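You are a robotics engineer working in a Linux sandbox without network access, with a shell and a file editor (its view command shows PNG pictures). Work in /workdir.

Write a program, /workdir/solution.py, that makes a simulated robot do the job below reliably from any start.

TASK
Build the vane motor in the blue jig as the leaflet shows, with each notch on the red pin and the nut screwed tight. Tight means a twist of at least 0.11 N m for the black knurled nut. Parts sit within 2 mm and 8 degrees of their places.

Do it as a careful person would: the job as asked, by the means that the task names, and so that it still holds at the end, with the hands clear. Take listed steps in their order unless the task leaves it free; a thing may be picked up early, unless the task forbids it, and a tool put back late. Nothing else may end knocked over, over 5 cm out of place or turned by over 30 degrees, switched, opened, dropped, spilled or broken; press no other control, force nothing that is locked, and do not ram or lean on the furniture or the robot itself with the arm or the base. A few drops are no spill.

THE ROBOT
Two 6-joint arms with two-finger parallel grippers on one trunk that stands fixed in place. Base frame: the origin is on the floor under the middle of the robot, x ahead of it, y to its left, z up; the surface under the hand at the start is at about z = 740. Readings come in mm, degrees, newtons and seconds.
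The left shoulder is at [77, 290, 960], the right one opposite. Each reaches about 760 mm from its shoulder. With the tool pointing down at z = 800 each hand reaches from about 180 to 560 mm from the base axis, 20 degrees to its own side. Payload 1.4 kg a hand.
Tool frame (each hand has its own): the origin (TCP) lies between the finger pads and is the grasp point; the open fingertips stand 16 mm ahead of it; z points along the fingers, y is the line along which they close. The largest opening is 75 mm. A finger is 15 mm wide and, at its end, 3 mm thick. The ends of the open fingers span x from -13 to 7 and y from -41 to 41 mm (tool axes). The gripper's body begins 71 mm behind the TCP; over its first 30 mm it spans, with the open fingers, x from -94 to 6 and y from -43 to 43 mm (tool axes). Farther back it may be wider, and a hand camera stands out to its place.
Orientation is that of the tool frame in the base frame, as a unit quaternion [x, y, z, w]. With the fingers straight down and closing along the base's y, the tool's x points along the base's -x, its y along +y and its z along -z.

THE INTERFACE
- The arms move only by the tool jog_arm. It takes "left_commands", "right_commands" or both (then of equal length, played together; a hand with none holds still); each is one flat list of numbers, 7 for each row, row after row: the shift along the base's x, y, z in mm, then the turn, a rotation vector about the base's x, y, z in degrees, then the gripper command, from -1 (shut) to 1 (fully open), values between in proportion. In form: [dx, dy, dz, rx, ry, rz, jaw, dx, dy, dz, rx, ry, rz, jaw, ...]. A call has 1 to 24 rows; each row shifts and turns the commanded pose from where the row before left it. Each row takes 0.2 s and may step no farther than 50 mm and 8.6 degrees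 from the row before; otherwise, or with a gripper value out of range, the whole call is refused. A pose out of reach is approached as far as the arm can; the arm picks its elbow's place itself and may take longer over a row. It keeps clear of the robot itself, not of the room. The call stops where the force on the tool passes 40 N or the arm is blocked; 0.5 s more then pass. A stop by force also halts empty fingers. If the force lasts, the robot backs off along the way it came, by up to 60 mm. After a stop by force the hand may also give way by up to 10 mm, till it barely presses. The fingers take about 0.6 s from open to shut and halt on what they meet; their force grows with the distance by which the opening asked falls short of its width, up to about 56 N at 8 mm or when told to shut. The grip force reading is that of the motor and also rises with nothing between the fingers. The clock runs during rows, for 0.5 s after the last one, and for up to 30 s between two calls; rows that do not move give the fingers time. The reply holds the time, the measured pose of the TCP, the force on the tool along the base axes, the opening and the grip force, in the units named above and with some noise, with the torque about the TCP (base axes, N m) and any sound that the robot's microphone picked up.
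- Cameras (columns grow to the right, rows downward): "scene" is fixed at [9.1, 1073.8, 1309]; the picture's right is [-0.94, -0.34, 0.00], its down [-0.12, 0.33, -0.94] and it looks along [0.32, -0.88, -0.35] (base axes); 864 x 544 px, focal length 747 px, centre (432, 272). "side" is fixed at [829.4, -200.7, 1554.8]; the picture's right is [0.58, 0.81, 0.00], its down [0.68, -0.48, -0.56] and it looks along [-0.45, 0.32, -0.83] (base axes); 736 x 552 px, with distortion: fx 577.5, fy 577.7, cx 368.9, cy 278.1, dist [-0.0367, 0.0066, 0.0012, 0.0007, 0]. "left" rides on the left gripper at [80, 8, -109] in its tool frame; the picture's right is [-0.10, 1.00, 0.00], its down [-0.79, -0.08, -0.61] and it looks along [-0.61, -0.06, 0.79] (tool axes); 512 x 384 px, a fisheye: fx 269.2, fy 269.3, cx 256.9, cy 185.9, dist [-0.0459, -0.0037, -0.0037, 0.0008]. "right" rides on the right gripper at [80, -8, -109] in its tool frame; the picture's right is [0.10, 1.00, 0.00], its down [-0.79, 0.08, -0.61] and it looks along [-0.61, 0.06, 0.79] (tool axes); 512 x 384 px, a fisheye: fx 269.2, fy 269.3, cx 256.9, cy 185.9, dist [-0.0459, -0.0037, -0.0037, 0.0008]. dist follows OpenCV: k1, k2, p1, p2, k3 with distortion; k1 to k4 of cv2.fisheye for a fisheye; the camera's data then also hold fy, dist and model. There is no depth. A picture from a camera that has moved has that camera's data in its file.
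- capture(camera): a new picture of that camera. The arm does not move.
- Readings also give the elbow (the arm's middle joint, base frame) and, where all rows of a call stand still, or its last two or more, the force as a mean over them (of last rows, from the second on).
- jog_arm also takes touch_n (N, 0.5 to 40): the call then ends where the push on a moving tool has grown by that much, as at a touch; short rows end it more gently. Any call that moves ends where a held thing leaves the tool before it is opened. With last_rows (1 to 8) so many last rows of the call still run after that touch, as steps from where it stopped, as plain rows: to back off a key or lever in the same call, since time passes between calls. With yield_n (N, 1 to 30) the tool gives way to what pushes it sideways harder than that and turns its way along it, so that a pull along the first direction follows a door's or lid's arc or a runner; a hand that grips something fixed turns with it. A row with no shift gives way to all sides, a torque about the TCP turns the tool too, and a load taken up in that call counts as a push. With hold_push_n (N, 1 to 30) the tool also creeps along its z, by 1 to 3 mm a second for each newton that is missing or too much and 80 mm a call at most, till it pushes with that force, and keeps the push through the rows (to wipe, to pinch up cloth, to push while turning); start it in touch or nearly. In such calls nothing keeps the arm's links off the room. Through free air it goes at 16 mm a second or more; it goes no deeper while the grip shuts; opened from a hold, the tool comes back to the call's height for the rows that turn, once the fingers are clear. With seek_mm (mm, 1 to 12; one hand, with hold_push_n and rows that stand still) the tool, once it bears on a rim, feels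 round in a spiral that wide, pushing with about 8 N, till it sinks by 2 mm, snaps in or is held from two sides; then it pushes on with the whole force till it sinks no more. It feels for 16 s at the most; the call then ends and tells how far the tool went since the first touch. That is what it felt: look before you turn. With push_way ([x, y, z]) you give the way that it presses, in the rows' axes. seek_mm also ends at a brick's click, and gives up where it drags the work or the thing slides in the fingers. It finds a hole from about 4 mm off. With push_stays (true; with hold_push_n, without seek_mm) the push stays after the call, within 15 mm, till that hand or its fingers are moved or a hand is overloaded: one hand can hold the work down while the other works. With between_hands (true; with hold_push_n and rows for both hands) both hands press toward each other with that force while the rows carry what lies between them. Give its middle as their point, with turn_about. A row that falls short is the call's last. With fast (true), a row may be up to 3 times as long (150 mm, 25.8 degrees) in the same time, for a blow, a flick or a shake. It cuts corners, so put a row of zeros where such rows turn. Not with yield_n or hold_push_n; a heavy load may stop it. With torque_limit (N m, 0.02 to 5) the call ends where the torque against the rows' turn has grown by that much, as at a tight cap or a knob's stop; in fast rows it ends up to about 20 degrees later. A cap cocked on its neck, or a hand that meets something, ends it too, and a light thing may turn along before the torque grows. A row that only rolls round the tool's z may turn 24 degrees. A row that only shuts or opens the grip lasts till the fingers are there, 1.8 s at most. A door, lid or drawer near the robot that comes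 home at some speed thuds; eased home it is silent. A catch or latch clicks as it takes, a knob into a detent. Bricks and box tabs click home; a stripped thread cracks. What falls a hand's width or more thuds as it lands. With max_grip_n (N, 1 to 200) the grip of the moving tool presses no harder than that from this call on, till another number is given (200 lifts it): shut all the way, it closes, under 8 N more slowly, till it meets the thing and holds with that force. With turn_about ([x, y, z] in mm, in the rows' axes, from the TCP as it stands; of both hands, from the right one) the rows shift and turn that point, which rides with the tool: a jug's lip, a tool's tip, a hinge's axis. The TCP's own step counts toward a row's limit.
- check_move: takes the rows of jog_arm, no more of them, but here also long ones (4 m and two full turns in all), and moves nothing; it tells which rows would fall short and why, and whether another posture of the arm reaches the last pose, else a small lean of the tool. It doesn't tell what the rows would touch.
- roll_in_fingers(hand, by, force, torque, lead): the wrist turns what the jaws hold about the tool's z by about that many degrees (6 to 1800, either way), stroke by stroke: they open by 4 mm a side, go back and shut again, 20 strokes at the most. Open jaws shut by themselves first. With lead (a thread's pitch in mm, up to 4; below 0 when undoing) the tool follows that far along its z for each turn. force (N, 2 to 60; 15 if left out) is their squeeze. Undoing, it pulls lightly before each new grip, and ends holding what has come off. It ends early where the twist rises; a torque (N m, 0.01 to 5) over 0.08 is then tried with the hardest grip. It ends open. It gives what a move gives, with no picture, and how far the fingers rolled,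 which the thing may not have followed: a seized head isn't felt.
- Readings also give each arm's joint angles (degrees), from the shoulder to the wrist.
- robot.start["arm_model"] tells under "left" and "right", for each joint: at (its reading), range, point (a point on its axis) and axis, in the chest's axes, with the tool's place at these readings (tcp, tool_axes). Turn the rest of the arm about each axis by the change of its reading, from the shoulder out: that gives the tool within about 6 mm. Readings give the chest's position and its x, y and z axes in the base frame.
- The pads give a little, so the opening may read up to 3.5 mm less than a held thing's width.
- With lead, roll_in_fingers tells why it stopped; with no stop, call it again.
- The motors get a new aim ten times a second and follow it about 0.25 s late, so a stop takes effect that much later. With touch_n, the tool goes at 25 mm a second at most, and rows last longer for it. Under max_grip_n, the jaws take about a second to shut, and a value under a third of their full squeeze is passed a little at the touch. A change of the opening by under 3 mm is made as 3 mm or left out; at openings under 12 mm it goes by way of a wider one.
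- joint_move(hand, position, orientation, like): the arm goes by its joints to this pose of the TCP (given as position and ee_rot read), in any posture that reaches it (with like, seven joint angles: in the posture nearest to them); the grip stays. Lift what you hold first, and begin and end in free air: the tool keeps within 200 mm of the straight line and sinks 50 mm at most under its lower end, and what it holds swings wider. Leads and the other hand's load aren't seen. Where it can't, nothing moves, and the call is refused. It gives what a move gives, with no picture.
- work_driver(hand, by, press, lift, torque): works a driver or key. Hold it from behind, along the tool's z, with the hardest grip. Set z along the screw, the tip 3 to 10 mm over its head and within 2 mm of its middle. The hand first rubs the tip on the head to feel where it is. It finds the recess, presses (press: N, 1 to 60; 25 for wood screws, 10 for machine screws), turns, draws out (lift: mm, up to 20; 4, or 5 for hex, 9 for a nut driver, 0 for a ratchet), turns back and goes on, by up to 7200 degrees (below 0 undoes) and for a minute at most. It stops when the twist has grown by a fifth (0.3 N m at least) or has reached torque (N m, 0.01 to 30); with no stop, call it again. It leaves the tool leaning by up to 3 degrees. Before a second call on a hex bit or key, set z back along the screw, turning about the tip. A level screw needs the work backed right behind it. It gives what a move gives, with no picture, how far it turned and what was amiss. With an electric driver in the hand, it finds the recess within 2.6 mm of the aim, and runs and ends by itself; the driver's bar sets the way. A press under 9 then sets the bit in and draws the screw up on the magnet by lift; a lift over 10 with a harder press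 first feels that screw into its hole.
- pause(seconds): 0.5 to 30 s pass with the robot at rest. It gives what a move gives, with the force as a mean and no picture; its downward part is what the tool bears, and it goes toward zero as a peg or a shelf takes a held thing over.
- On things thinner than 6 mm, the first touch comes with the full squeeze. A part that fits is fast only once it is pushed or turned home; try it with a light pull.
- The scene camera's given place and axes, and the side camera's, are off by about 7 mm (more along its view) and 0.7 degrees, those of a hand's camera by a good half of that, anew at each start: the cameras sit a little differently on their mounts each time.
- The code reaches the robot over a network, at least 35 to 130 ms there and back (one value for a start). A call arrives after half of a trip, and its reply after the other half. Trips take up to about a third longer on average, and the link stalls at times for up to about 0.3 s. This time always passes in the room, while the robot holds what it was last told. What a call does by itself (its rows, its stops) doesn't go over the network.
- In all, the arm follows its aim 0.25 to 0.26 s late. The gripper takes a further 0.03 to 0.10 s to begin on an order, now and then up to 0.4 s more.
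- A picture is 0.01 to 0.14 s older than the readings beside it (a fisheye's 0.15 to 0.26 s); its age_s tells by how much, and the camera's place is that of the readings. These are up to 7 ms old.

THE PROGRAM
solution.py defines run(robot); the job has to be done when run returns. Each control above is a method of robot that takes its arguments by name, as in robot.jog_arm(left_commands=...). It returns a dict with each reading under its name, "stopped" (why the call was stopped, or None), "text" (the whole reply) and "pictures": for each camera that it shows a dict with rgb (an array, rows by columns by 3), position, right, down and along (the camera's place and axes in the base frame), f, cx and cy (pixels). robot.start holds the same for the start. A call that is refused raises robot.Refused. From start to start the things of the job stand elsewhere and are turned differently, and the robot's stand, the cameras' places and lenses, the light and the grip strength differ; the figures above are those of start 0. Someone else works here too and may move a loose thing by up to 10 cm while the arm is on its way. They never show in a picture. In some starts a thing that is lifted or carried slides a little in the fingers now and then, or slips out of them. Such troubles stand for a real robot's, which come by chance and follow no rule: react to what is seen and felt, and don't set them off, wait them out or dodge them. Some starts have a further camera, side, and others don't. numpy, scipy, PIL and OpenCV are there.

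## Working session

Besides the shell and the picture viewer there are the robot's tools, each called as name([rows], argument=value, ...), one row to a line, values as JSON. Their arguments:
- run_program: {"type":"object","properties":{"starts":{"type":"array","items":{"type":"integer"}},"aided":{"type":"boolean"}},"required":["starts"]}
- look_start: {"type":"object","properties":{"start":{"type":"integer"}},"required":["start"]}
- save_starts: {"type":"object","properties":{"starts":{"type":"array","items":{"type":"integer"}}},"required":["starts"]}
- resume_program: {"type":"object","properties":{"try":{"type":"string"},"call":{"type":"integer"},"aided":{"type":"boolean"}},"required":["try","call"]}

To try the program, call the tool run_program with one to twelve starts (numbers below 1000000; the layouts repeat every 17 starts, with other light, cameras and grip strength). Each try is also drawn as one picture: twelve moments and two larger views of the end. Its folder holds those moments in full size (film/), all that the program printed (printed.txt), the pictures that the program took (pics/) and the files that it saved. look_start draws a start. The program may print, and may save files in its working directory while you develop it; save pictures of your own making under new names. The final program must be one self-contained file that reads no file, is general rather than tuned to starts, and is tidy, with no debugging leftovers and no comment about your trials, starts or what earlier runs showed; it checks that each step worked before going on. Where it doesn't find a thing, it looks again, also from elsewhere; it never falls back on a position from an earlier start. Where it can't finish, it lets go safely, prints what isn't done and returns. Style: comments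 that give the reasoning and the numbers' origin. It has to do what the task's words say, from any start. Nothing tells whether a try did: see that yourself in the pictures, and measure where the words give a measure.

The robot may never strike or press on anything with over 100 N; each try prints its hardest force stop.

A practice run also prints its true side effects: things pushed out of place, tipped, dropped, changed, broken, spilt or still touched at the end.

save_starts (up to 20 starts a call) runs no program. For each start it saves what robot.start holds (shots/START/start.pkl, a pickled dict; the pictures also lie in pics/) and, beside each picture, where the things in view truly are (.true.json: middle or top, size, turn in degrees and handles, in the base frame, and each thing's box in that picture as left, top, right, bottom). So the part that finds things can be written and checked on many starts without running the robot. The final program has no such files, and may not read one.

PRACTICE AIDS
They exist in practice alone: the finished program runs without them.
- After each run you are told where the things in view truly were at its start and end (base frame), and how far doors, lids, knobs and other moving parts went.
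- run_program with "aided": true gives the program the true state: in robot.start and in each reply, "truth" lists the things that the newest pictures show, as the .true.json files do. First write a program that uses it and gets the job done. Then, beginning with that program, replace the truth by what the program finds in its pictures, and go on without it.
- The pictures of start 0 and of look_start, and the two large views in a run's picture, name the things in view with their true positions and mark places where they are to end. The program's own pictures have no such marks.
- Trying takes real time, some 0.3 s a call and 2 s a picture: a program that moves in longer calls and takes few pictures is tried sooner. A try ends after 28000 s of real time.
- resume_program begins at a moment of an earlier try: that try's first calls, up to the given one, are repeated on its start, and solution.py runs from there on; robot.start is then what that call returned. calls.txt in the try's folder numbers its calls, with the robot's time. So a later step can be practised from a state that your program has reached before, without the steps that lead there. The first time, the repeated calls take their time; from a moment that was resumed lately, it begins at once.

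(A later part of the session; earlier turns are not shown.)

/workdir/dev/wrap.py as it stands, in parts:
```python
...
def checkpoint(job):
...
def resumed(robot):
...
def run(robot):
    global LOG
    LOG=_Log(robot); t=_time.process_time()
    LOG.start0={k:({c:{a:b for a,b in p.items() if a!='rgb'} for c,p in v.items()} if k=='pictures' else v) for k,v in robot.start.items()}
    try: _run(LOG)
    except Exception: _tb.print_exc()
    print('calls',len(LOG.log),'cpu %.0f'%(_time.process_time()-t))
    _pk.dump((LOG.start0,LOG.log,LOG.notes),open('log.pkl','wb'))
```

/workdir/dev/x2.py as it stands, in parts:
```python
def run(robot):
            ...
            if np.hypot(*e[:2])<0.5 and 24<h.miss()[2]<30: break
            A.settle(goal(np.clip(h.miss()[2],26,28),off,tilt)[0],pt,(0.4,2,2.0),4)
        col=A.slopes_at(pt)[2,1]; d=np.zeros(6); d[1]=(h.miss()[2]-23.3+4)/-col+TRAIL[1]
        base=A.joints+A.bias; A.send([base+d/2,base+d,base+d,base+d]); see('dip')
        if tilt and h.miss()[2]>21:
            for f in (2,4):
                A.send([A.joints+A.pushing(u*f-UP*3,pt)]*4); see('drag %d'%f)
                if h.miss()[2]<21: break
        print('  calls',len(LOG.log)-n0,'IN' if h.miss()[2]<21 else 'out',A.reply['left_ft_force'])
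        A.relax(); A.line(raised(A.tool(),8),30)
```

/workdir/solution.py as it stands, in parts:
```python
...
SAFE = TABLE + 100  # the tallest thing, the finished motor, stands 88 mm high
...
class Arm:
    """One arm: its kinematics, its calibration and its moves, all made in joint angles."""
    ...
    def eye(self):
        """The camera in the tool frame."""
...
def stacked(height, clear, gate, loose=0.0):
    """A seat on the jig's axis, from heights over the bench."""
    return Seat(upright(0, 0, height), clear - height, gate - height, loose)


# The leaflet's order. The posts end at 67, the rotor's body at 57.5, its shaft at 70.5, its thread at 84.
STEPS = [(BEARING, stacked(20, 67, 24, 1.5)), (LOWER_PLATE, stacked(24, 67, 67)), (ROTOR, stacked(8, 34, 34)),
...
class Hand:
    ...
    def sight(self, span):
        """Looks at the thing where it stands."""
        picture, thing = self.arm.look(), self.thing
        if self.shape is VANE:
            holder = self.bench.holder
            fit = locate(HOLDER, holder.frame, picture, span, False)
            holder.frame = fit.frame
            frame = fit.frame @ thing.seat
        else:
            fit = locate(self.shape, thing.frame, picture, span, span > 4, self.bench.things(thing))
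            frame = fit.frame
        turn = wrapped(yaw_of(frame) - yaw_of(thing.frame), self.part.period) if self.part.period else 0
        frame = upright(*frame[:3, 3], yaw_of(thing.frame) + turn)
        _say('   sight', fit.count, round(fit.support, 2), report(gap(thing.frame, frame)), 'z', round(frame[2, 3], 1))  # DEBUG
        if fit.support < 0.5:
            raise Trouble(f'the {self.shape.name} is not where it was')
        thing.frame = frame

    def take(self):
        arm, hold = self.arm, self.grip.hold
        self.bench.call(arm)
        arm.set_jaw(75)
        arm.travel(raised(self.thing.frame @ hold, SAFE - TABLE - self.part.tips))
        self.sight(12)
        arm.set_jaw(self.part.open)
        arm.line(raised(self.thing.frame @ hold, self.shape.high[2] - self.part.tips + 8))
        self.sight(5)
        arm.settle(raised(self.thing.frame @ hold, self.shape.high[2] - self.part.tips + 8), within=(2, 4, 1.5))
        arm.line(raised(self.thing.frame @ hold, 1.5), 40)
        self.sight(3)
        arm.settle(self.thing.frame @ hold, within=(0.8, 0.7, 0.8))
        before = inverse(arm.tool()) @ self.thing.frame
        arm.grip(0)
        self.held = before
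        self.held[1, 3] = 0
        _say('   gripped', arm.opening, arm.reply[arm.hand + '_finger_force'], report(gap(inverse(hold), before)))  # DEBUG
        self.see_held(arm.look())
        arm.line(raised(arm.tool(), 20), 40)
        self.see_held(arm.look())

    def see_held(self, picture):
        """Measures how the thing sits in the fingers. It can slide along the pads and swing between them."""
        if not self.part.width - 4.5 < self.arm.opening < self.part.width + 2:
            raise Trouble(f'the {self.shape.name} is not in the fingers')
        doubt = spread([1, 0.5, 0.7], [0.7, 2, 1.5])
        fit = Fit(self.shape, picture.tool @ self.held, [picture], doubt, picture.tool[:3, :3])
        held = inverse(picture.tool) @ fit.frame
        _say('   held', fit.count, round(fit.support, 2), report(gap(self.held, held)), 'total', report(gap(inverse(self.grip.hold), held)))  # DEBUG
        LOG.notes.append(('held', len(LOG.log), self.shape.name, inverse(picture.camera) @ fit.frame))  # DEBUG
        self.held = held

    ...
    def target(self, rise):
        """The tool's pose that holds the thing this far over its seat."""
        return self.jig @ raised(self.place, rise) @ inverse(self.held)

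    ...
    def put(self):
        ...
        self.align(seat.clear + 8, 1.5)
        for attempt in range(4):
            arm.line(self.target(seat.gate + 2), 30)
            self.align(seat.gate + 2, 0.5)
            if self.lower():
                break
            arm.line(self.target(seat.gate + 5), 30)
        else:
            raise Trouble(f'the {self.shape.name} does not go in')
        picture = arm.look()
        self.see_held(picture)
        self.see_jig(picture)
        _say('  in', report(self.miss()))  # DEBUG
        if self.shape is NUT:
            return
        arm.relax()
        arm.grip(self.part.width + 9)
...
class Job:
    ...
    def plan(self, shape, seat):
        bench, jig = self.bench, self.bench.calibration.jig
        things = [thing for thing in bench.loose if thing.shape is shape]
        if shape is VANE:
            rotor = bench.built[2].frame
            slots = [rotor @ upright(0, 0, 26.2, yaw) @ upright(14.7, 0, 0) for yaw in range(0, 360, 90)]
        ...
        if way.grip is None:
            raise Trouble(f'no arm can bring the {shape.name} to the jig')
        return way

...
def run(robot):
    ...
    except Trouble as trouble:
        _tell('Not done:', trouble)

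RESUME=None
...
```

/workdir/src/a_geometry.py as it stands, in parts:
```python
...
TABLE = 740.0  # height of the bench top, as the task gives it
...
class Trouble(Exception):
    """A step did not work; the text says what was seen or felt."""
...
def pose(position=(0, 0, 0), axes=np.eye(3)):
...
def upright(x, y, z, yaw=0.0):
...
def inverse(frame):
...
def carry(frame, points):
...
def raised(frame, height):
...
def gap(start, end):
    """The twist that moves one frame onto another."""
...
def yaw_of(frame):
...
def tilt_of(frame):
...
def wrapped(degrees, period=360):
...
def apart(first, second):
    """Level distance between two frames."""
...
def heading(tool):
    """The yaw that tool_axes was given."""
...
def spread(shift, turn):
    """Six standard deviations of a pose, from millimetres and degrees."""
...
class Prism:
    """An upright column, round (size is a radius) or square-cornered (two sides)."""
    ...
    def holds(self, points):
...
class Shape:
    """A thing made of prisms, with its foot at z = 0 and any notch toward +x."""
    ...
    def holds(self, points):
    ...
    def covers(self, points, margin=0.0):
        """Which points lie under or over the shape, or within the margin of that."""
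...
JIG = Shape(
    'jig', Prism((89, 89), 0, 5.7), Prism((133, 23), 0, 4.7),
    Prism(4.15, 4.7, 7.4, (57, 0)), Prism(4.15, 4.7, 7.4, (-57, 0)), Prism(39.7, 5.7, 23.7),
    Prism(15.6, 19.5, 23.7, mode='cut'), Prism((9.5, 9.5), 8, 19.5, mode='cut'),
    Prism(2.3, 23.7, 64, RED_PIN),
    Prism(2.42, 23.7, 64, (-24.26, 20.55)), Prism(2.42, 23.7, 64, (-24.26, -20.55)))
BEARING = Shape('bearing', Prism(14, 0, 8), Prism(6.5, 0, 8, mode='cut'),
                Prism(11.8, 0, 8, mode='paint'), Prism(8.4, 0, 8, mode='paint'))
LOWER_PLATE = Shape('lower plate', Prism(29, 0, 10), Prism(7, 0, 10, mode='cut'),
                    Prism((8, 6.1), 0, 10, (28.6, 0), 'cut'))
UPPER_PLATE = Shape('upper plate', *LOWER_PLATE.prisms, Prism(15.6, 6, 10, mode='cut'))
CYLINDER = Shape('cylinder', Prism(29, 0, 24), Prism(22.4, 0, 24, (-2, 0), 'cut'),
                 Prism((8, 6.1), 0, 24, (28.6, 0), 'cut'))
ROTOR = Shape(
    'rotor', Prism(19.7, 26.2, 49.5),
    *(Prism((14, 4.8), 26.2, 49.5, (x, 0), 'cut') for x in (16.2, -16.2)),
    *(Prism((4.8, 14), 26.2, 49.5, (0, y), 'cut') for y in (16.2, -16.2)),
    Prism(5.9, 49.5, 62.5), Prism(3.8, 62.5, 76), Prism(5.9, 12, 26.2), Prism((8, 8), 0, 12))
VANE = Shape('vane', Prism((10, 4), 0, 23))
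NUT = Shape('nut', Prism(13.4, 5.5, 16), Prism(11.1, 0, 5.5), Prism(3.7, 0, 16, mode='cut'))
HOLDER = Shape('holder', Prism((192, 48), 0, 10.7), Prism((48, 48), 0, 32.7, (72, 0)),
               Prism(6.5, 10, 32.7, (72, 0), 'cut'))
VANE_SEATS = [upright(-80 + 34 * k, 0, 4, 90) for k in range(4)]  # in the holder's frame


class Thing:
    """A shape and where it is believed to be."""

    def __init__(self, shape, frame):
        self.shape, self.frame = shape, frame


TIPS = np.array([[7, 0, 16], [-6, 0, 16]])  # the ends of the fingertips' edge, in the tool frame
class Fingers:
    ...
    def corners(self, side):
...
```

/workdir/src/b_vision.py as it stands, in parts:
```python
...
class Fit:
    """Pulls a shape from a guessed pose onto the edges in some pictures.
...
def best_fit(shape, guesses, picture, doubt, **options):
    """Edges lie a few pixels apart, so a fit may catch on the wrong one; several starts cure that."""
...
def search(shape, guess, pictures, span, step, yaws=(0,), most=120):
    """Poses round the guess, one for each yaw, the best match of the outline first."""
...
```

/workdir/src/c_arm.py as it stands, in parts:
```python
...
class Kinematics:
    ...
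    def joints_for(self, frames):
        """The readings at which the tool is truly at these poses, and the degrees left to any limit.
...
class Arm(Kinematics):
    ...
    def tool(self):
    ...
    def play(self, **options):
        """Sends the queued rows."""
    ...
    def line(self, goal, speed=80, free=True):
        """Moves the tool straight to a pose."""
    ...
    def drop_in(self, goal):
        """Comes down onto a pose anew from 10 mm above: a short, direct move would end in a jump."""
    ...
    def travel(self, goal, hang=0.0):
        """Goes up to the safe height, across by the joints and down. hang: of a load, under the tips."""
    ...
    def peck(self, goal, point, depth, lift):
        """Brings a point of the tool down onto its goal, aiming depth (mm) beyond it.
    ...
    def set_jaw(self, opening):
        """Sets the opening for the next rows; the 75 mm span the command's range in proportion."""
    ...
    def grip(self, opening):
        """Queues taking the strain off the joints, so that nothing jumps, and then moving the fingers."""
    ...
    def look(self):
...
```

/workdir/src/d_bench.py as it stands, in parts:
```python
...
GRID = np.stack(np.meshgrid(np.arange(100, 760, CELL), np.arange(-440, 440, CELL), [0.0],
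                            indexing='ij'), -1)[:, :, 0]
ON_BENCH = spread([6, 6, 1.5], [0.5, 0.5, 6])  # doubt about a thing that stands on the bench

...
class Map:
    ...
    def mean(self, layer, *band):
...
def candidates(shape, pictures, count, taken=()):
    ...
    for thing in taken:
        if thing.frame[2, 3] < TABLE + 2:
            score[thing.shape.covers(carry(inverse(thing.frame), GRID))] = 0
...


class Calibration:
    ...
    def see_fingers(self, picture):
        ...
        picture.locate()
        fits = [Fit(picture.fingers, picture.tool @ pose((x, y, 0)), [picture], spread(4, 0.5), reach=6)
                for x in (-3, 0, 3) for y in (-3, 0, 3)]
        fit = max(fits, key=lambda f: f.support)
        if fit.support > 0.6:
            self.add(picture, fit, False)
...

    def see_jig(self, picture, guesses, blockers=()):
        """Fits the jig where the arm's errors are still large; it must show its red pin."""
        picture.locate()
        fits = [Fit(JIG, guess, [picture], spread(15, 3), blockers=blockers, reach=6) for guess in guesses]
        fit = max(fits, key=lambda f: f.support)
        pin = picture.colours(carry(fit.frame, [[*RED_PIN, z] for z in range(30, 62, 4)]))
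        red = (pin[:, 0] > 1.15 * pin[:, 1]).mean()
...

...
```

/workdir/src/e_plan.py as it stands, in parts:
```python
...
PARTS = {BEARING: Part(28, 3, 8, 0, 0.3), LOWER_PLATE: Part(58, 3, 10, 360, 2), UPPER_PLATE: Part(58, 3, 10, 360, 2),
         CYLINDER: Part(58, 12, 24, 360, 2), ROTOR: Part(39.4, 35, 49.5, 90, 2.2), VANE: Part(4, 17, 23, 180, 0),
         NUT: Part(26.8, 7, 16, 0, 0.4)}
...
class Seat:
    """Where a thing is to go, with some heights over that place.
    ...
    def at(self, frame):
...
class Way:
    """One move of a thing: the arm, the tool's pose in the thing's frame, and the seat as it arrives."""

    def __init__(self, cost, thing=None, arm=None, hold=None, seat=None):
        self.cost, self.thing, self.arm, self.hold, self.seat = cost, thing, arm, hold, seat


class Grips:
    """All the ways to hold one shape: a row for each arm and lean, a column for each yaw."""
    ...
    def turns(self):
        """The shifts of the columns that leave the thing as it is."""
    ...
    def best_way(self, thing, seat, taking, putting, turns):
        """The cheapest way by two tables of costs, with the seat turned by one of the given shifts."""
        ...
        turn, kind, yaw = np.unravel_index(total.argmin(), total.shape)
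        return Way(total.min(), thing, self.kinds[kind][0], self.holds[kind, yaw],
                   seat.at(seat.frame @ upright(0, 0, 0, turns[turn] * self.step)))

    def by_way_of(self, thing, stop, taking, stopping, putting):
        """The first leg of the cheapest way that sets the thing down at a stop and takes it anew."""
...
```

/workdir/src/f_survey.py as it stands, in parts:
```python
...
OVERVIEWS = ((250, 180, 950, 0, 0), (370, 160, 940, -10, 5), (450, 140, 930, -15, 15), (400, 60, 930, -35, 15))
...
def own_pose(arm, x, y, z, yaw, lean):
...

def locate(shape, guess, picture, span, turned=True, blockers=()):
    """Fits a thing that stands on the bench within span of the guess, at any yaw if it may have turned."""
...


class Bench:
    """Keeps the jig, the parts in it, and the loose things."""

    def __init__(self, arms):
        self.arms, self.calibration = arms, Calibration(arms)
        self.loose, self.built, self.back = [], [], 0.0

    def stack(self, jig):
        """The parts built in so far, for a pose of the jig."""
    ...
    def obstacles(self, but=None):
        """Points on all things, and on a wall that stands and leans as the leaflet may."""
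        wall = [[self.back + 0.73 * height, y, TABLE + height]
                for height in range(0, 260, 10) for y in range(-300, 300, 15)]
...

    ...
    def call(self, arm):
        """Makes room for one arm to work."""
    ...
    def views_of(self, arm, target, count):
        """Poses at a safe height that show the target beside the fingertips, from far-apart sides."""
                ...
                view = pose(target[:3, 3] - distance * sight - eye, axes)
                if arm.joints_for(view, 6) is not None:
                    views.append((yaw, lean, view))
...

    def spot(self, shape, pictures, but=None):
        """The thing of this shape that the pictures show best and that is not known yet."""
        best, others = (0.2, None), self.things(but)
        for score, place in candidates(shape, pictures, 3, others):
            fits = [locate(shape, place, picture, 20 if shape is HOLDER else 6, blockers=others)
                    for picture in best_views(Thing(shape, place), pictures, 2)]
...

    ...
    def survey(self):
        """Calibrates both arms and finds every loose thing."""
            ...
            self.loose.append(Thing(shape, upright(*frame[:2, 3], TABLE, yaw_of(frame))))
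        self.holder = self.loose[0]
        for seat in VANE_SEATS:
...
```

```bash
cd /workdir && python3 - <<'EOF'
s=open('src/a_geometry.py').read()
s=s.replace('''HOLDER = Shape('holder', Prism((192, 48), 0, 10.7), Prism((48, 48), 0, 32.7, (72, 0)),
               Prism(6.5, 10, 32.7, (72, 0), 'cut'))
VANE_SEATS = [upright(-80 + 34 * k, 0, 4, 90) for k in range(4)]  # in the holder's frame


class Thing:
    """A shape and where it is believed to be."""

    def __init__(self, shape, frame):
        self.shape, self.frame = shape, frame
''','''HOLDER = Shape('holder', Prism((192, 48), 0, 10.7), Prism((48, 48), 0, 32.7, (72, 0)),
               Prism(6.5, 10, 32.7, (72, 0), 'cut'))
VANE_SLOTS = (-80, -46, -12, 22)  # along the holder; each vane stands across it, 4 mm over its foot


class Thing:
    """A shape and where it is believed to be; for a vane in the holder, also its slot."""

    def __init__(self, shape, frame, slot=None):
        self.shape, self.frame, self.slot = shape, frame, slot
''')
open('src/a_geometry.py','w').write(s)
s=open('src/d_bench.py').read()
s=s.replace("if thing.frame[2, 3] < TABLE + 2:","if thing.frame[2, 3] < TABLE + 7:")
s=s.replace("ON_BENCH = spread([6, 6, 1.5], [0.5, 0.5, 6])","ON_BENCH = spread([6, 6, 2.5], [0.6, 0.6, 6])")
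s=s.replace('''        fits = [Fit(picture.fingers, picture.tool @ pose((x, y, 0)), [picture], spread(4, 0.5), reach=6)
                for x in (-3, 0, 3) for y in (-3, 0, 3)]
        fit = max(fits, key=lambda f: f.support)
''','''        guesses = [picture.tool @ pose((x, y, 0)) for x in (-3, 0, 3) for y in (-3, 0, 3)]
        fit = best_fit(picture.fingers, guesses, picture, spread(4, 0.5), reach=6)
''').replace('''        fits = [Fit(JIG, guess, [picture], spread(15, 3), blockers=blockers, reach=6) for guess in guesses]
        fit = max(fits, key=lambda f: f.support)
''','''        fit = best_fit(JIG, guesses, picture, spread(15, 3), reach=6)
''').replace("def see_jig(self, picture, guesses, blockers=()):","def see_jig(self, picture, guesses):")
open('src/d_bench.py','w').write(s)

s=open('src/f_survey.py').read()
a=s.index('def locate('); b=s.index('class Bench:')
s=s[:a]+'''def locate(shape, guess, picture, span, yaws=(0,), blockers=()):
    """Fits a thing that stands on the bench within span of the guess, turned by about one of the yaws."""
    step = max(1.2, np.linalg.norm(picture.camera[:3, 3] - guess[:3, 3]) / 130)
    notched = shape in (LOWER_PLATE, UPPER_PLATE, CYLINDER)
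    guesses = search(shape, guess, [picture], span, step, (0,) if notched else yaws)
    fit = best_fit(shape, guesses[:3], picture, ON_BENCH, blockers=blockers)
    if notched and len(yaws) > 1:  # a notch is too small to be sought before the rim is found
        guesses = search(shape, fit.frame, [picture], 1, 1, yaws, 400)
        fit = best_fit(shape, guesses[:3], picture, ON_BENCH, blockers=blockers)
    return fit


def all_yaws(shape):
    if shape is HOLDER:
        return range(0, 360, 5)
    return range(0, PARTS[shape].period or 1, 3 if PARTS[shape].period == 360 else 10)


'''+s[b:]
s=s.replace('''        self.loose, self.built, self.back = [], [], 0.0
''','''        self.loose, self.built = [], []
        self.holder, self.corners = None, None
''')
s=s.replace('''        wall = [[self.back + 0.73 * height, y, TABLE + height]''','''        wall = [[self.corners[1, 0] + 15 + 0.73 * height, y, TABLE + height]''')
s=s.replace('''"""Points on all things, and on a wall that stands and leans as the leaflet may."""''','''"""Points on all things, and on a wall that leans as the leaflet does, just behind them all."""''')
s=s.replace("if arm.joints_for(view, 6) is not None:","if arm.joints_for(view)[1] > 6:")
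s=s.replace("locate(shape, place, picture, 20 if shape is HOLDER else 6, blockers=others)","locate(shape, place, picture, 20 if shape is HOLDER else 6, all_yaws(shape), others)")
a=s.index('        self.holder = self.loose[0]')
s=s[:a]+'''        points = np.concatenate([carry(thing.frame, thing.shape.points) for thing in self.things()])
        self.corners = np.array([points.min(0), points.max(0)])  # all within is the green bench
        self.holder = self.loose[0]
        self.loose += [Thing(VANE, None, slot) for slot in VANE_SLOTS]
        self.update(self.holder, self.holder.frame)

    def update(self, thing, frame):
        """Stands a thing upright at a fitted pose, by the least turn that its symmetry allows."""
        period = 360 if thing is self.holder else PARTS[thing.shape].period
        turn = wrapped(yaw_of(frame) - yaw_of(thing.frame), period) if period else 0
        thing.frame = upright(*frame[:3, 3], yaw_of(thing.frame) + turn)
        for vane in self.loose:
            if vane.slot is not None:
                vane.frame = self.holder.frame @ upright(vane.slot, 0, 4, 90)

    def check(self, thing, picture, span, turned=False):
        """Fits a thing again near its known place, and tells whether it is there."""
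        if thing is self.holder or thing.slot is not None:
            # The holder's long edges fix a vane far better than its own short ones do.
            vanes = [vane for vane in self.loose if vane.slot is not None]
            shape = Shape('holder', *HOLDER.prisms, *(Prism((4, 10), 4, 27, (vane.slot, 0)) for vane in vanes))
            others = [other for other in self.things(self.holder) if other not in vanes]
            thing, fit = self.holder, locate(shape, self.holder.frame, picture, span,
                                             (-6, -3, 0, 3, 6) if turned else (0,), others)
        else:
            fit = locate(thing.shape, thing.frame, picture, span,
                         all_yaws(thing.shape) if turned else (0,), self.things(thing))
        print('   check', thing.shape.name, fit.count, round(fit.support, 2), report(gap(thing.frame, fit.frame)), 'z', round(fit.frame[2, 3], 1))  # DEBUG
        there = fit.support > 0.55 and fit.count > 20
        if there:
            self.update(thing, fit.frame)
        return there

    def check_round(self, thing, picture):
        """Like check, from higher up; the neighbours are fitted too, so that the fingers can avoid them."""
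        for other in self.loose:
            near = apart(other.frame, thing.frame) < 70 + other.shape.radius
            if near and other is not thing and other.slot is None and (other is not self.holder or thing.slot is None):
                self.check(other, picture, 14)
        return self.check(thing, picture, 16, True)

    def seek(self, thing):
        """Looks for a thing that has been moved: first round its last place, then all over the bench."""
        thing = thing if thing.slot is None else self.holder
        arms = sorted(self.arms, key=lambda arm: -arm.side * thing.frame[1, 3])
        pictures = []
        for near, arm in itertools.product((True, False), arms):
            self.call(arm)
            for view in self.views_of(arm, thing.frame, 3) if near else [own_pose(arm, *v) for v in OVERVIEWS]:
                arm.set_jaw(75)
                arm.travel(view)
                pictures.append(arm.look())
            frame = self.spot(thing.shape, pictures, thing) if pictures else None
            if frame is not None:
                return self.update(thing, upright(*frame[:2, 3], TABLE, yaw_of(frame)))
        raise Trouble(f'the {thing.shape.name} is not in sight')

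    def stops(self, thing):
        """Free places on the bench, well apart, where a thing can be set down for a while."""
        places = GRID[::8, ::8].reshape(-1, 3)
        places = places[((places > self.corners[0] + 25) & (places < self.corners[1] - 25))[:, :2].all(1)]
        for other in self.things(thing):
            places = places[~other.shape.covers(carry(inverse(other.frame), places), thing.shape.radius + 20)]
        # Both arms reach best about 350 mm ahead of the robot, midway between them.
        chosen = []
        for place in sorted(places, key=lambda place: np.hypot(place[0] - 350, place[1] / 2)):
            if len(chosen) < 8 and all(np.linalg.norm(place - other) > 60 for other in chosen):
                chosen.append(place)
        return [upright(*place[:2], TABLE, yaw) for place in chosen
                for yaw in ((0, 45, 90, 135) if thing.shape is VANE else (0,))]


'''
s=s.replace('''    def spot(self, shape, pictures, but=None):
        """The thing of this shape that the pictures show best and that is not known yet."""
        best, others = (0.2, None), self.things(but)''','''    def spot(self, shape, pictures, but=None):
        """The thing of this shape that the pictures show best and that is not known yet."""
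        best, others = (0.2, None), [thing for thing in self.things(but) if thing.slot is None]''')
open('src/f_survey.py','w').write(s)

s=open('src/e_plan.py').read()
s=s.replace('''    """One move of a thing: the arm, the tool's pose in the thing's frame, and the seat as it arrives."""

    def __init__(self, cost, thing=None, arm=None, hold=None, seat=None):
        self.cost, self.thing, self.arm, self.hold, self.seat = cost, thing, arm, hold, seat
''','''    """One move of a thing: one of its grips, and the seat, turned the way that the thing arrives."""

    def __init__(self, cost, thing, grips, grip, seat):
        self.cost, self.thing, self.grips, self.grip, self.seat = cost, thing, grips, grip, seat
        self.arm, self.hold = grips.kinds[grip[0]][0], grips.holds[grip]  # hold: the tool in the thing's frame
''')
s=s.replace('''        return Way(total.min(), thing, self.kinds[kind][0], self.holds[kind, yaw],
                   seat.at(seat.frame @ upright(0, 0, 0, turns[turn] * self.step)))''','''        return Way(total.min(), thing, self, (kind, yaw), seat.at(seat.frame @ upright(0, 0, 0, turns[turn] * self.step)))''')
open('src/e_plan.py','w').write(s)
EOF
cat > src/g_job.py <<'EOF'
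# ---------------------------------------------------------------- taking a thing and seating it

def report(twist):  # DEBUG
    return (twist * [1, 1, 1, 57.3, 57.3, 57.3]).round(1)  # DEBUG


class Lost(Trouble):
    """The thing is neither in the fingers nor where it was."""


class Hole:
    """Where round the believed place the way in may lie, given the spots that were tried in vain."""

    SPOTS = np.stack(np.meshgrid(*[np.arange(-3, 3.1, 0.25)] * 2), -1).reshape(-1, 2)

    def __init__(self, play):
        self.play, self.chance = play, np.exp(-0.5 * (self.SPOTS ** 2).sum(1))

    def missed(self, spot):
        self.chance *= 1 - 0.6 * np.exp(-0.5 * (((self.SPOTS - spot) / self.play) ** 2).sum(1))

    def likeliest(self):
        return self.SPOTS[self.chance.argmax()]


class Hand:
    """One arm's dealings with one thing."""

    def __init__(self, bench, way):
        self.bench, self.way, self.arm, self.thing = bench, way, way.arm, way.thing
        self.shape, self.part = way.thing.shape, PARTS[way.thing.shape]
        self.held = inverse(way.hold)  # the thing in the tool frame
        self.jig = bench.calibration.jig  # as this hand's newest picture shows it
        self.seat = way.seat
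        self.place = inverse(self.jig) @ way.seat.frame

    def holding(self):
        """The pads give, so the opening reads up to 3.5 mm under the width."""
        return self.arm.jaw == -1 and max(1.5, self.part.width - 4.5) < self.arm.opening < self.part.width + 2

    def hover(self):
        """Looks down on the thing from the safe height."""
        self.bench.call(self.arm)
        self.arm.set_jaw(75)
        frame = self.thing.frame
        self.arm.travel(raised(frame @ self.way.hold, max(30, SAFE - frame[2, 3] - self.part.tips)))
        if not self.bench.check_round(self.thing, self.arm.look()):
            raise Lost(f'the {self.shape.name} is not where it was')

    def take(self):
        arm, part, hold = self.arm, self.part, self.way.hold
        arm.set_jaw(part.wide)
        arm.travel(raised(self.thing.frame @ hold, part.top - part.tips + 6))
        if not self.bench.check(self.thing, arm.look(), 5):
            raise Lost(f'the {self.shape.name} is not where it was')
        arm.line(self.thing.frame @ hold, 50)
        # The fingers centre the thing between them, and the picture tells where it sits along
        # them. But a thin part needs the right height, and a vane needs the right corner.
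        allowed = np.array([1.0 if self.shape is VANE else 2.0, 2.5, 1.2 if part.top - part.tips < 8 else 2.5])
        for attempt in range(6):
            miss = gap(self.thing.frame @ hold, arm.tool())
            along = np.r_[(miss[:3] @ upright(0, 0, 0, heading(arm.tool()))[:3, :3])]
            print('   at', along.round(1), report(miss)[3:])  # DEBUG
            if (np.abs(along) < allowed * (1 + attempt / 5)).all():
                break
            if np.abs(along[:2]).max() < 4 and abs(along[2]) < allowed[2]:
                arm.peck(self.thing.frame @ hold, TIPS.mean(0), 0, False)
            else:
                arm.drop_in(self.thing.frame @ hold)
        arm.grip(0)
        arm.play(max_grip_n=200)
        print('   gripped', arm.opening, arm.reply[arm.hand + '_finger_force'])  # DEBUG
        picture = arm.look()
        if not self.holding():
            raise Lost(f'the fingers shut without the {self.shape.name}')
        if self.thing.slot is not None:
            self.bench.check(self.thing, picture, 4)
        self.held = inverse(picture.tool) @ self.thing.frame
        self.held[1, 3] = 0
        self.see_held(picture, True)
        self.thing.slot, arm.load = None, part.weight

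    def see_held(self, picture, anew=False):
        """Measures how the thing sits in the fingers. It can slide along the pads and swing between them."""
        if not self.holding():
            raise Lost(f'the {self.shape.name} is not in the fingers')
        doubt, axes = spread([1, 0.5, 0.7], [0.7, 1.5, 1.5]), picture.tool[:3, :3]
        fit = Fit(self.shape, picture.tool @ self.held, [picture], doubt, axes)
        if anew or fit.support < 0.75:
            guesses = [picture.tool @ pose((x, 0, z)) @ self.held for x in (-4, -2, 0, 2, 4) for z in (0, 2.5)[:2 - anew]]
            other = best_fit(self.shape, guesses, picture, doubt, axes=axes)
            fit = other if other.support > fit.support + 0.05 else fit
        held = inverse(picture.tool) @ fit.frame
        print('   held', fit.count, round(fit.support, 2), report(gap(self.held, held)), 'total', report(gap(inverse(self.way.hold), held)))  # DEBUG
        LOG.notes.append(('held', len(LOG.log), self.shape.name, inverse(picture.camera) @ fit.frame, inverse(picture.camera) @ picture.tool @ self.held))  # DEBUG
        if self.shape is not VANE and fit.support > 0.5:
            self.held = held

    def see_jig(self, picture, span=0):
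        """Fits the jig, so that the arm's remaining errors drop out of the place of the seat."""
        blockers = self.bench.stack(self.jig) + [Thing(self.shape, picture.tool @ self.held)] * self.holding()
        guesses = [self.jig] + (search(JIG, self.jig, [picture], span, 1.5) if span else [])
        fit = best_fit(JIG, guesses, picture, spread(3, 0.7), blockers=blockers, reach=6)
        print('   jig', fit.count, round(fit.support, 2), report(gap(self.jig, fit.frame)), 'tilt', round(tilt_of(fit.frame), 2))  # DEBUG
        LOG.notes.append(('jig', len(LOG.log), 'jig', inverse(picture.camera) @ fit.frame))  # DEBUG
        if fit.support > 0.5:
            self.jig = fit.frame
        if self.shape is VANE:  # the rotor has some play in its socket
            rotor = self.bench.built[2]
            blockers = [thing for thing in blockers if thing.shape is not ROTOR]
            fit = Fit(ROTOR, self.jig @ rotor.frame, [picture], spread([0.7, 0.7, 0.3], [0.2, 0.2, 4]), blockers=blockers)
            print('   rotor', fit.count, round(fit.support, 2), report(gap(self.jig @ rotor.frame, fit.frame)))  # DEBUG
            if fit.support > 0.6:
                frame = inverse(self.jig) @ fit.frame
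                frame = upright(*np.clip(frame[:2, 3], -0.8, 0.8), rotor.frame[2, 3], yaw_of(frame))
                self.place, rotor.frame = frame @ inverse(rotor.frame) @ self.place, frame

    def see(self, span=0):
        picture = self.arm.look()
        self.see_held(picture)
        self.see_jig(picture, span)

    def target(self, rise, spot=(0, 0)):
        """The tool's pose that holds the thing this far over its seat."""
        return self.jig @ self.place @ pose((*spot, rise)) @ inverse(self.held)

    def miss(self):
        """How far the thing is from its seat, as a twist in the seat's axes."""
        return gap(np.eye(4), inverse(self.jig @ self.place) @ self.arm.tool() @ self.held)

    def insert(self):
        """Pecks at the gate until the thing goes in, and so on at every later ledge, until it is seated."""
        arm, seat = self.arm, self.seat
        arm.travel(self.target(seat.clear + 7), self.part.tips)
        self.see(8)
        if seat.clear > seat.gate:
            arm.line(self.target(seat.gate + 6), 60)
            self.see()
        ledge, hole, blocked = seat.gate, Hole(seat.play), False
        for attempt in range(24):
            miss, spot = self.miss(), hole.likeliest()
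            askew = np.hypot(*(miss[:2] - spot)) > 3.5 or np.degrees(np.hypot(*miss[3:5])) > (3 if self.shape is VANE else 1.5) + attempt / 8
            print('  over', round(ledge, 1), report(miss), spot, 'askew' * int(askew))  # DEBUG
            if askew:
                arm.drop_in(self.target(ledge + 4, spot))
                blocked = False
            else:
                blocked |= miss[2] < ledge + 1.5
                arm.peck(self.target(ledge, spot), self.held[:3, 3], min(8, ledge - seat.aim), blocked)
                print('  peck', report(self.miss()), arm.reply[arm.hand + '_ft_force'])  # DEBUG
                while seat.loose < (rise := self.miss()[2]) < ledge - 1.8:
                    ledge, hole = rise, Hole(seat.play)
                    arm.line(self.target(max(rise - 14, seat.aim)), 40, False)
                    print('  lower', report(self.miss()), arm.reply[arm.hand + '_ft_force'])  # DEBUG
                blocked = True
            self.see()
            if self.miss()[2] < seat.loose:
                return
            if blocked:
                hole.missed(self.miss()[:2])
        raise Trouble(f'the {self.shape.name} does not go in')

    def set_down(self, seat):
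        """Stands the thing on the bench, going down until it no longer follows."""
        self.place = inverse(self.jig) @ seat.frame
        self.arm.travel(self.target(12), self.part.tips)
        for depth in (-5, -12):
            self.arm.line(self.target(depth), 30, False)
            if self.miss()[2] > depth + 3:
                break
        self.let_go()

    def let_go(self):
        """Opens the fingers a little and draws them straight up, clear of the thing."""
        arm = self.arm
        self.thing.frame = arm.tool() @ self.held
        self.bench.update(self.thing, self.thing.frame)
        arm.load = 0
        arm.grip(self.part.ajar)
        arm.line(raised(arm.tool(), max(25, self.shape.high[2] - self.part.tips + 10)), 60)
        arm.grip(75)
        arm.play()

    def verify(self):
        """Looks whether the part lies home; if so it counts as built in."""
        picture = self.arm.look()
        self.see_jig(picture)
        home = self.jig @ self.place
        fit = best_fit(self.shape, [raised(home, rise) for rise in (0, 2, 4)], picture,
                       spread([0.7, 0.7, 1.5], [2, 2, 4]), blockers=[Thing(JIG, self.jig), *self.bench.stack(self.jig)])
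        print('  placed', fit.count, round(fit.support, 2), report(gap(home, fit.frame)), [(t['centre'], t['yaw'], t['tilt']) for t in self.arm.robot.log[-1][2].get('truth', []) if t['name'].split()[-1] in self.shape.name and t['centre'][2] > 760])  # DEBUG
        LOG.notes.append(('placed', len(LOG.log), self.shape.name, inverse(picture.camera) @ fit.frame))  # DEBUG
        self.bench.loose.remove(self.thing)
        yaw = yaw_of(inverse(self.jig) @ fit.frame) if self.shape is ROTOR else yaw_of(self.place)
        self.bench.built.append(Thing(self.shape, upright(*self.place[:3, 3], yaw)))


# ---------------------------------------------------------------- the job

def stacked(height, clear, gate, loose=1.5):
    """A seat on the jig's axis, from heights over the bench."""
    return Seat(upright(0, 0, height), clear - height, gate - height, loose)


# The leaflet's order. The posts end at 67, the rotor's body at 57.5, its shaft at 70.5, its thread
# at 84. A bearing sinks 4 mm into its pocket, where the fingers cannot follow; a vane is let go
# 4 to 7 mm deep in its slot, and slides the rest of the way.
STEPS = [(BEARING, stacked(20, 67, 24, 3)), (LOWER_PLATE, stacked(24, 67, 67)), (ROTOR, stacked(8, 34, 34)),
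         (CYLINDER, stacked(34, 84, 67)), *[(VANE, Seat(None, 23.3, 23.3, 19.5, 17, (1.0, 0.5)))] * 4,
         (UPPER_PLATE, stacked(58, 84, 70.5)), (BEARING, stacked(64, 84, 70.5, 3)), (NUT, stacked(72, 84, 84, 13))]


class Job:
    def __init__(self, robot):
        self.arms = [Arm(robot, hand) for hand in ('left', 'right')]
        self.bench = Bench(self.arms)
        self.hand = None

    def seats(self, shape, seat):
        """The places that are still open for this shape."""
        jig = self.bench.calibration.jig
        if shape is not VANE:
            return [seat.at(jig @ seat.frame)]
        slots = [self.bench.built[2].frame @ upright(0, 0, 26.2, yaw) @ pose((14.7, 0, 0)) for yaw in range(0, 360, 90)]
        return [seat.at(jig @ slot) for slot in slots if all(apart(slot, part.frame) > 7 for part in self.bench.built)]

    def plan(self, shape, seat):
        """The next move: straight into the jig, or if that is too awkward, to a stop on the bench."""
        bench, grips, seats = self.bench, Grips(self.arms, shape), self.seats(shape, seat)
        things = [thing for thing in bench.loose if thing.shape is shape]
        taking = [grips.taking(thing.frame, bench.obstacles(thing)) for thing in things]
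        putting = [grips.putting(seat, bench.obstacles(things[0])) for seat in seats]
        ways = [[grips.best_way(thing, seat, take, put, grips.turns()) for seat, put in zip(seats, putting)]
                for thing, take in zip(things, taking)]
        order = min(itertools.permutations(range(len(things)), len(seats)),
                    key=lambda order: sum(min(ways[t][s].cost, 20) for s, t in enumerate(order)))
        s, t = min(enumerate(order), key=lambda pair: ways[pair[1]][pair[0]].cost)
        best, thing = ways[t][s], things[t]
        # A stop is a second move, which counts as much as a cost of 3.
        if best.cost > taking[t].min() + putting[s].min() + 3:
            for stop in bench.stops(thing):
                stopping = grips.taking(stop, bench.obstacles(thing))
                way = grips.by_way_of(thing, Seat(stop), taking[t], stopping, putting[s])
                way.cost += 3
                best = min(best, way, key=lambda way: way.cost)
        if best.cost == np.inf:
            raise Trouble(f'no arm can bring the {shape.name} to the jig')
        best.taking = taking[t][best.grip]
        return best

    def move(self, shape, seat):
        """Makes one move; the plan is made anew if the close look shows things otherwise."""
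        for _ in range(3):
            way = self.plan(shape, seat)
            print('==', shape.name, 'call', LOG.base + len(LOG.log), way.arm.hand, way.grips.kinds[way.grip[0]][1:], 'cost', round(way.cost, 1), 'at', way.thing.frame[:2, 3].round(), 'to', way.seat.frame[:3, 3].round(), 'yaws', [round(heading(f @ way.hold)) for f in (way.thing.frame, way.seat.frame)])  # DEBUG
            self.hand = hand = Hand(self.bench, way)
            hand.hover()
            if way.grips.taking(way.thing.frame, self.bench.obstacles(way.thing))[way.grip] < way.taking + 0.8:
                break
        hand.take()
        if way.seat.gate == 0:
            return hand.set_down(way.seat)
        checkpoint(self)  # DEBUG
        hand.insert()
        if shape is NUT:
            checkpoint(self)  # DEBUG
            raise KeyboardInterrupt  # DEBUG
        hand.let_go()
        hand.verify()

    def build(self):
        if not self.bench.loose:
            self.bench.survey()
        while len(self.bench.built) < len(STEPS):
            checkpoint(self)  # DEBUG
            self.move(*STEPS[len(self.bench.built)])


def run(robot):
    job = Job(robot) if not RESUME else resumed(robot)
    try:
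        job.build()
    except Trouble as trouble:
        print('Not done:', trouble)
EOF
sed -i 's/except Exception: _tb.print_exc()/except BaseException: _tb.print_exc()/' dev/wrap.py
python3 build.py
```

```text
(no output)
```

run_program(starts=[0,5], aided=true)

```text
start 0: the program ran to its end; ended at 101 s after 37 calls; force stops 0; side effects: none; picture: runs/017_start0/film.png
truly, at the start (base frame, mm): ball bearing middle [503.0, -141.0, 744.0], turned -51.0 degrees; bronze end plate middle [451.0, 224.0, 745.0], turned -91.0 degrees; ball bearing middle [331.0, -7.0, 744.0], turned 112.0 degrees; bronze end plate middle [552.0, 177.0, 745.0], turned -141.0 degrees; dark motor cylinder middle [399.0, 74.0, 752.0], turned 69.0 degrees; slotted rotor middle [322.0, 137.0, 778.0], turned -178.0 degrees; fibre vane middle [543.0, -56.0, 755.0], turned -102.0 degrees; fibre vane middle [510.0, -49.0, 755.0], turned -102.0 degrees; fibre vane middle [477.0, -42.0, 755.0], turned -102.0 degrees; fibre vane middle [443.0, -35.0, 755.0], turned -102.0 degrees; black knurled nut middle [581.0, -177.0, 748.0], turned 7.0 degrees; nylon parts holder middle [522.0, -52.0, 756.0], turned 78.0 degrees; yellow-taped bundle middle [185.0, -480.0, 758.0], turned -179.0 degrees; fine P400 sanding disc middle [590.0, 373.0, 761.0], turned 115.0 degrees; red-taped bundle middle [115.0, -480.0, 758.0], turned -180.0 degrees
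truly, at the end (base frame, mm): ball bearing middle [503.0, -141.0, 744.0], turned -51.0 degrees; bronze end plate middle [451.0, 224.0, 745.0], turned -91.0 degrees; ball bearing middle [331.0, -7.0, 744.0], turned 112.0 degrees; bronze end plate middle [552.0, 177.0, 745.0], turned -141.0 degrees; dark motor cylinder middle [399.0, 74.0, 752.0], turned 69.0 degrees; slotted rotor middle [322.0, 137.0, 778.0], turned -178.0 degrees; fibre vane middle [543.0, -56.0, 755.0], turned -102.0 degrees; fibre vane middle [510.0, -49.0, 755.0], turned -102.0 degrees; fibre vane middle [477.0, -42.0, 755.0], turned -102.0 degrees; fibre vane middle [443.0, -35.0, 755.0], turned -102.0 degrees; black knurled nut middle [581.0, -177.0, 748.0], turned 7.0 degrees; nylon parts holder middle [522.0, -52.0, 756.0], turned 78.0 degrees; yellow-taped bundle middle [185.0, -480.0, 758.0], turned -179.0 degrees; red-taped bundle middle [115.0, -480.0, 758.0], turned -180.0 degrees; blue-taped bundle middle [45.0, -480.0, 758.0], turned 179.0 degrees; leaflet middle [738.0, 61.0, 873.0], turned -90.0 degrees
truly, parts that move: brown tube carton left bottom flap turns from 90 (shut) to 0 (open) degrees: 0 at the start, 0 to 0 on the way, 0 at the end; brown tube carton left wall turns from 90 (shut) to 0 (open) degrees: 2 at the start, 2 to 2 on the way, 2 at the end
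Not done: the bearing is not where it was
calls 37 cpu 54

start 5: the program ran to its end; ended at 102 s after 37 calls; force stops 0; side effects: none; picture: runs/017_start5/film.png
truly, at the start (base frame, mm): ball bearing middle [287.0, -116.0, 744.0], turned -13.0 degrees; bronze end plate middle [238.0, 113.0, 745.0], turned -105.0 degrees; ball bearing middle [279.0, -53.0, 744.0], turned 36.0 degrees; bronze end plate middle [324.0, 98.0, 745.0], turned 91.0 degrees; dark motor cylinder middle [466.0, 198.0, 752.0], turned 36.0 degrees; slotted rotor middle [460.0, -118.0, 778.0], turned -125.0 degrees; fibre vane middle [454.0, -11.0, 755.0], turned -76.0 degrees; fibre vane middle [421.0, -20.0, 755.0], turned -76.0 degrees; fibre vane middle [389.0, -28.0, 755.0], turned -76.0 degrees; fibre vane middle [356.0, -36.0, 755.0], turned -76.0 degrees; black knurled nut middle [421.0, -213.0, 748.0], turned -34.0 degrees; nylon parts holder middle [433.0, -17.0, 756.0], turned 104.0 degrees; fine P400 sanding disc middle [490.0, 373.0, 761.0], turned 115.0 degrees; leaflet middle [651.0, -18.0, 873.0], turned -89.0 degrees
truly, at the end (base frame, mm): ball bearing middle [287.0, -116.0, 744.0], turned -13.0 degrees; bronze end plate middle [238.0, 113.0, 745.0], turned -105.0 degrees; ball bearing middle [279.0, -53.0, 744.0], turned 36.0 degrees; bronze end plate middle [324.0, 98.0, 745.0], turned 91.0 degrees; dark motor cylinder middle [466.0, 198.0, 752.0], turned 36.0 degrees; slotted rotor middle [460.0, -118.0, 778.0], turned -125.0 degrees; fibre vane middle [454.0, -11.0, 755.0], turned -76.0 degrees; fibre vane middle [421.0, -20.0, 755.0], turned -76.0 degrees; fibre vane middle [389.0, -28.0, 755.0], turned -76.0 degrees; fibre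 vane middle [356.0, -36.0, 755.0], turned -76.0 degrees; black knurled nut middle [421.0, -213.0, 748.0], turned -34.0 degrees; nylon parts holder middle [433.0, -17.0, 756.0], turned 104.0 degrees; yellow-taped bundle middle [85.0, -480.0, 758.0], turned -179.0 degrees; red-taped bundle middle [15.0, -480.0, 758.0], turned -180.0 degrees; leaflet middle [651.0, -18.0, 873.0], turned -89.0 degrees; blue-taped bundle middle [-55.0, -480.0, 758.0], turned 179.0 degrees
Not done: the bearing is not where it was
calls 37 cpu 51
```

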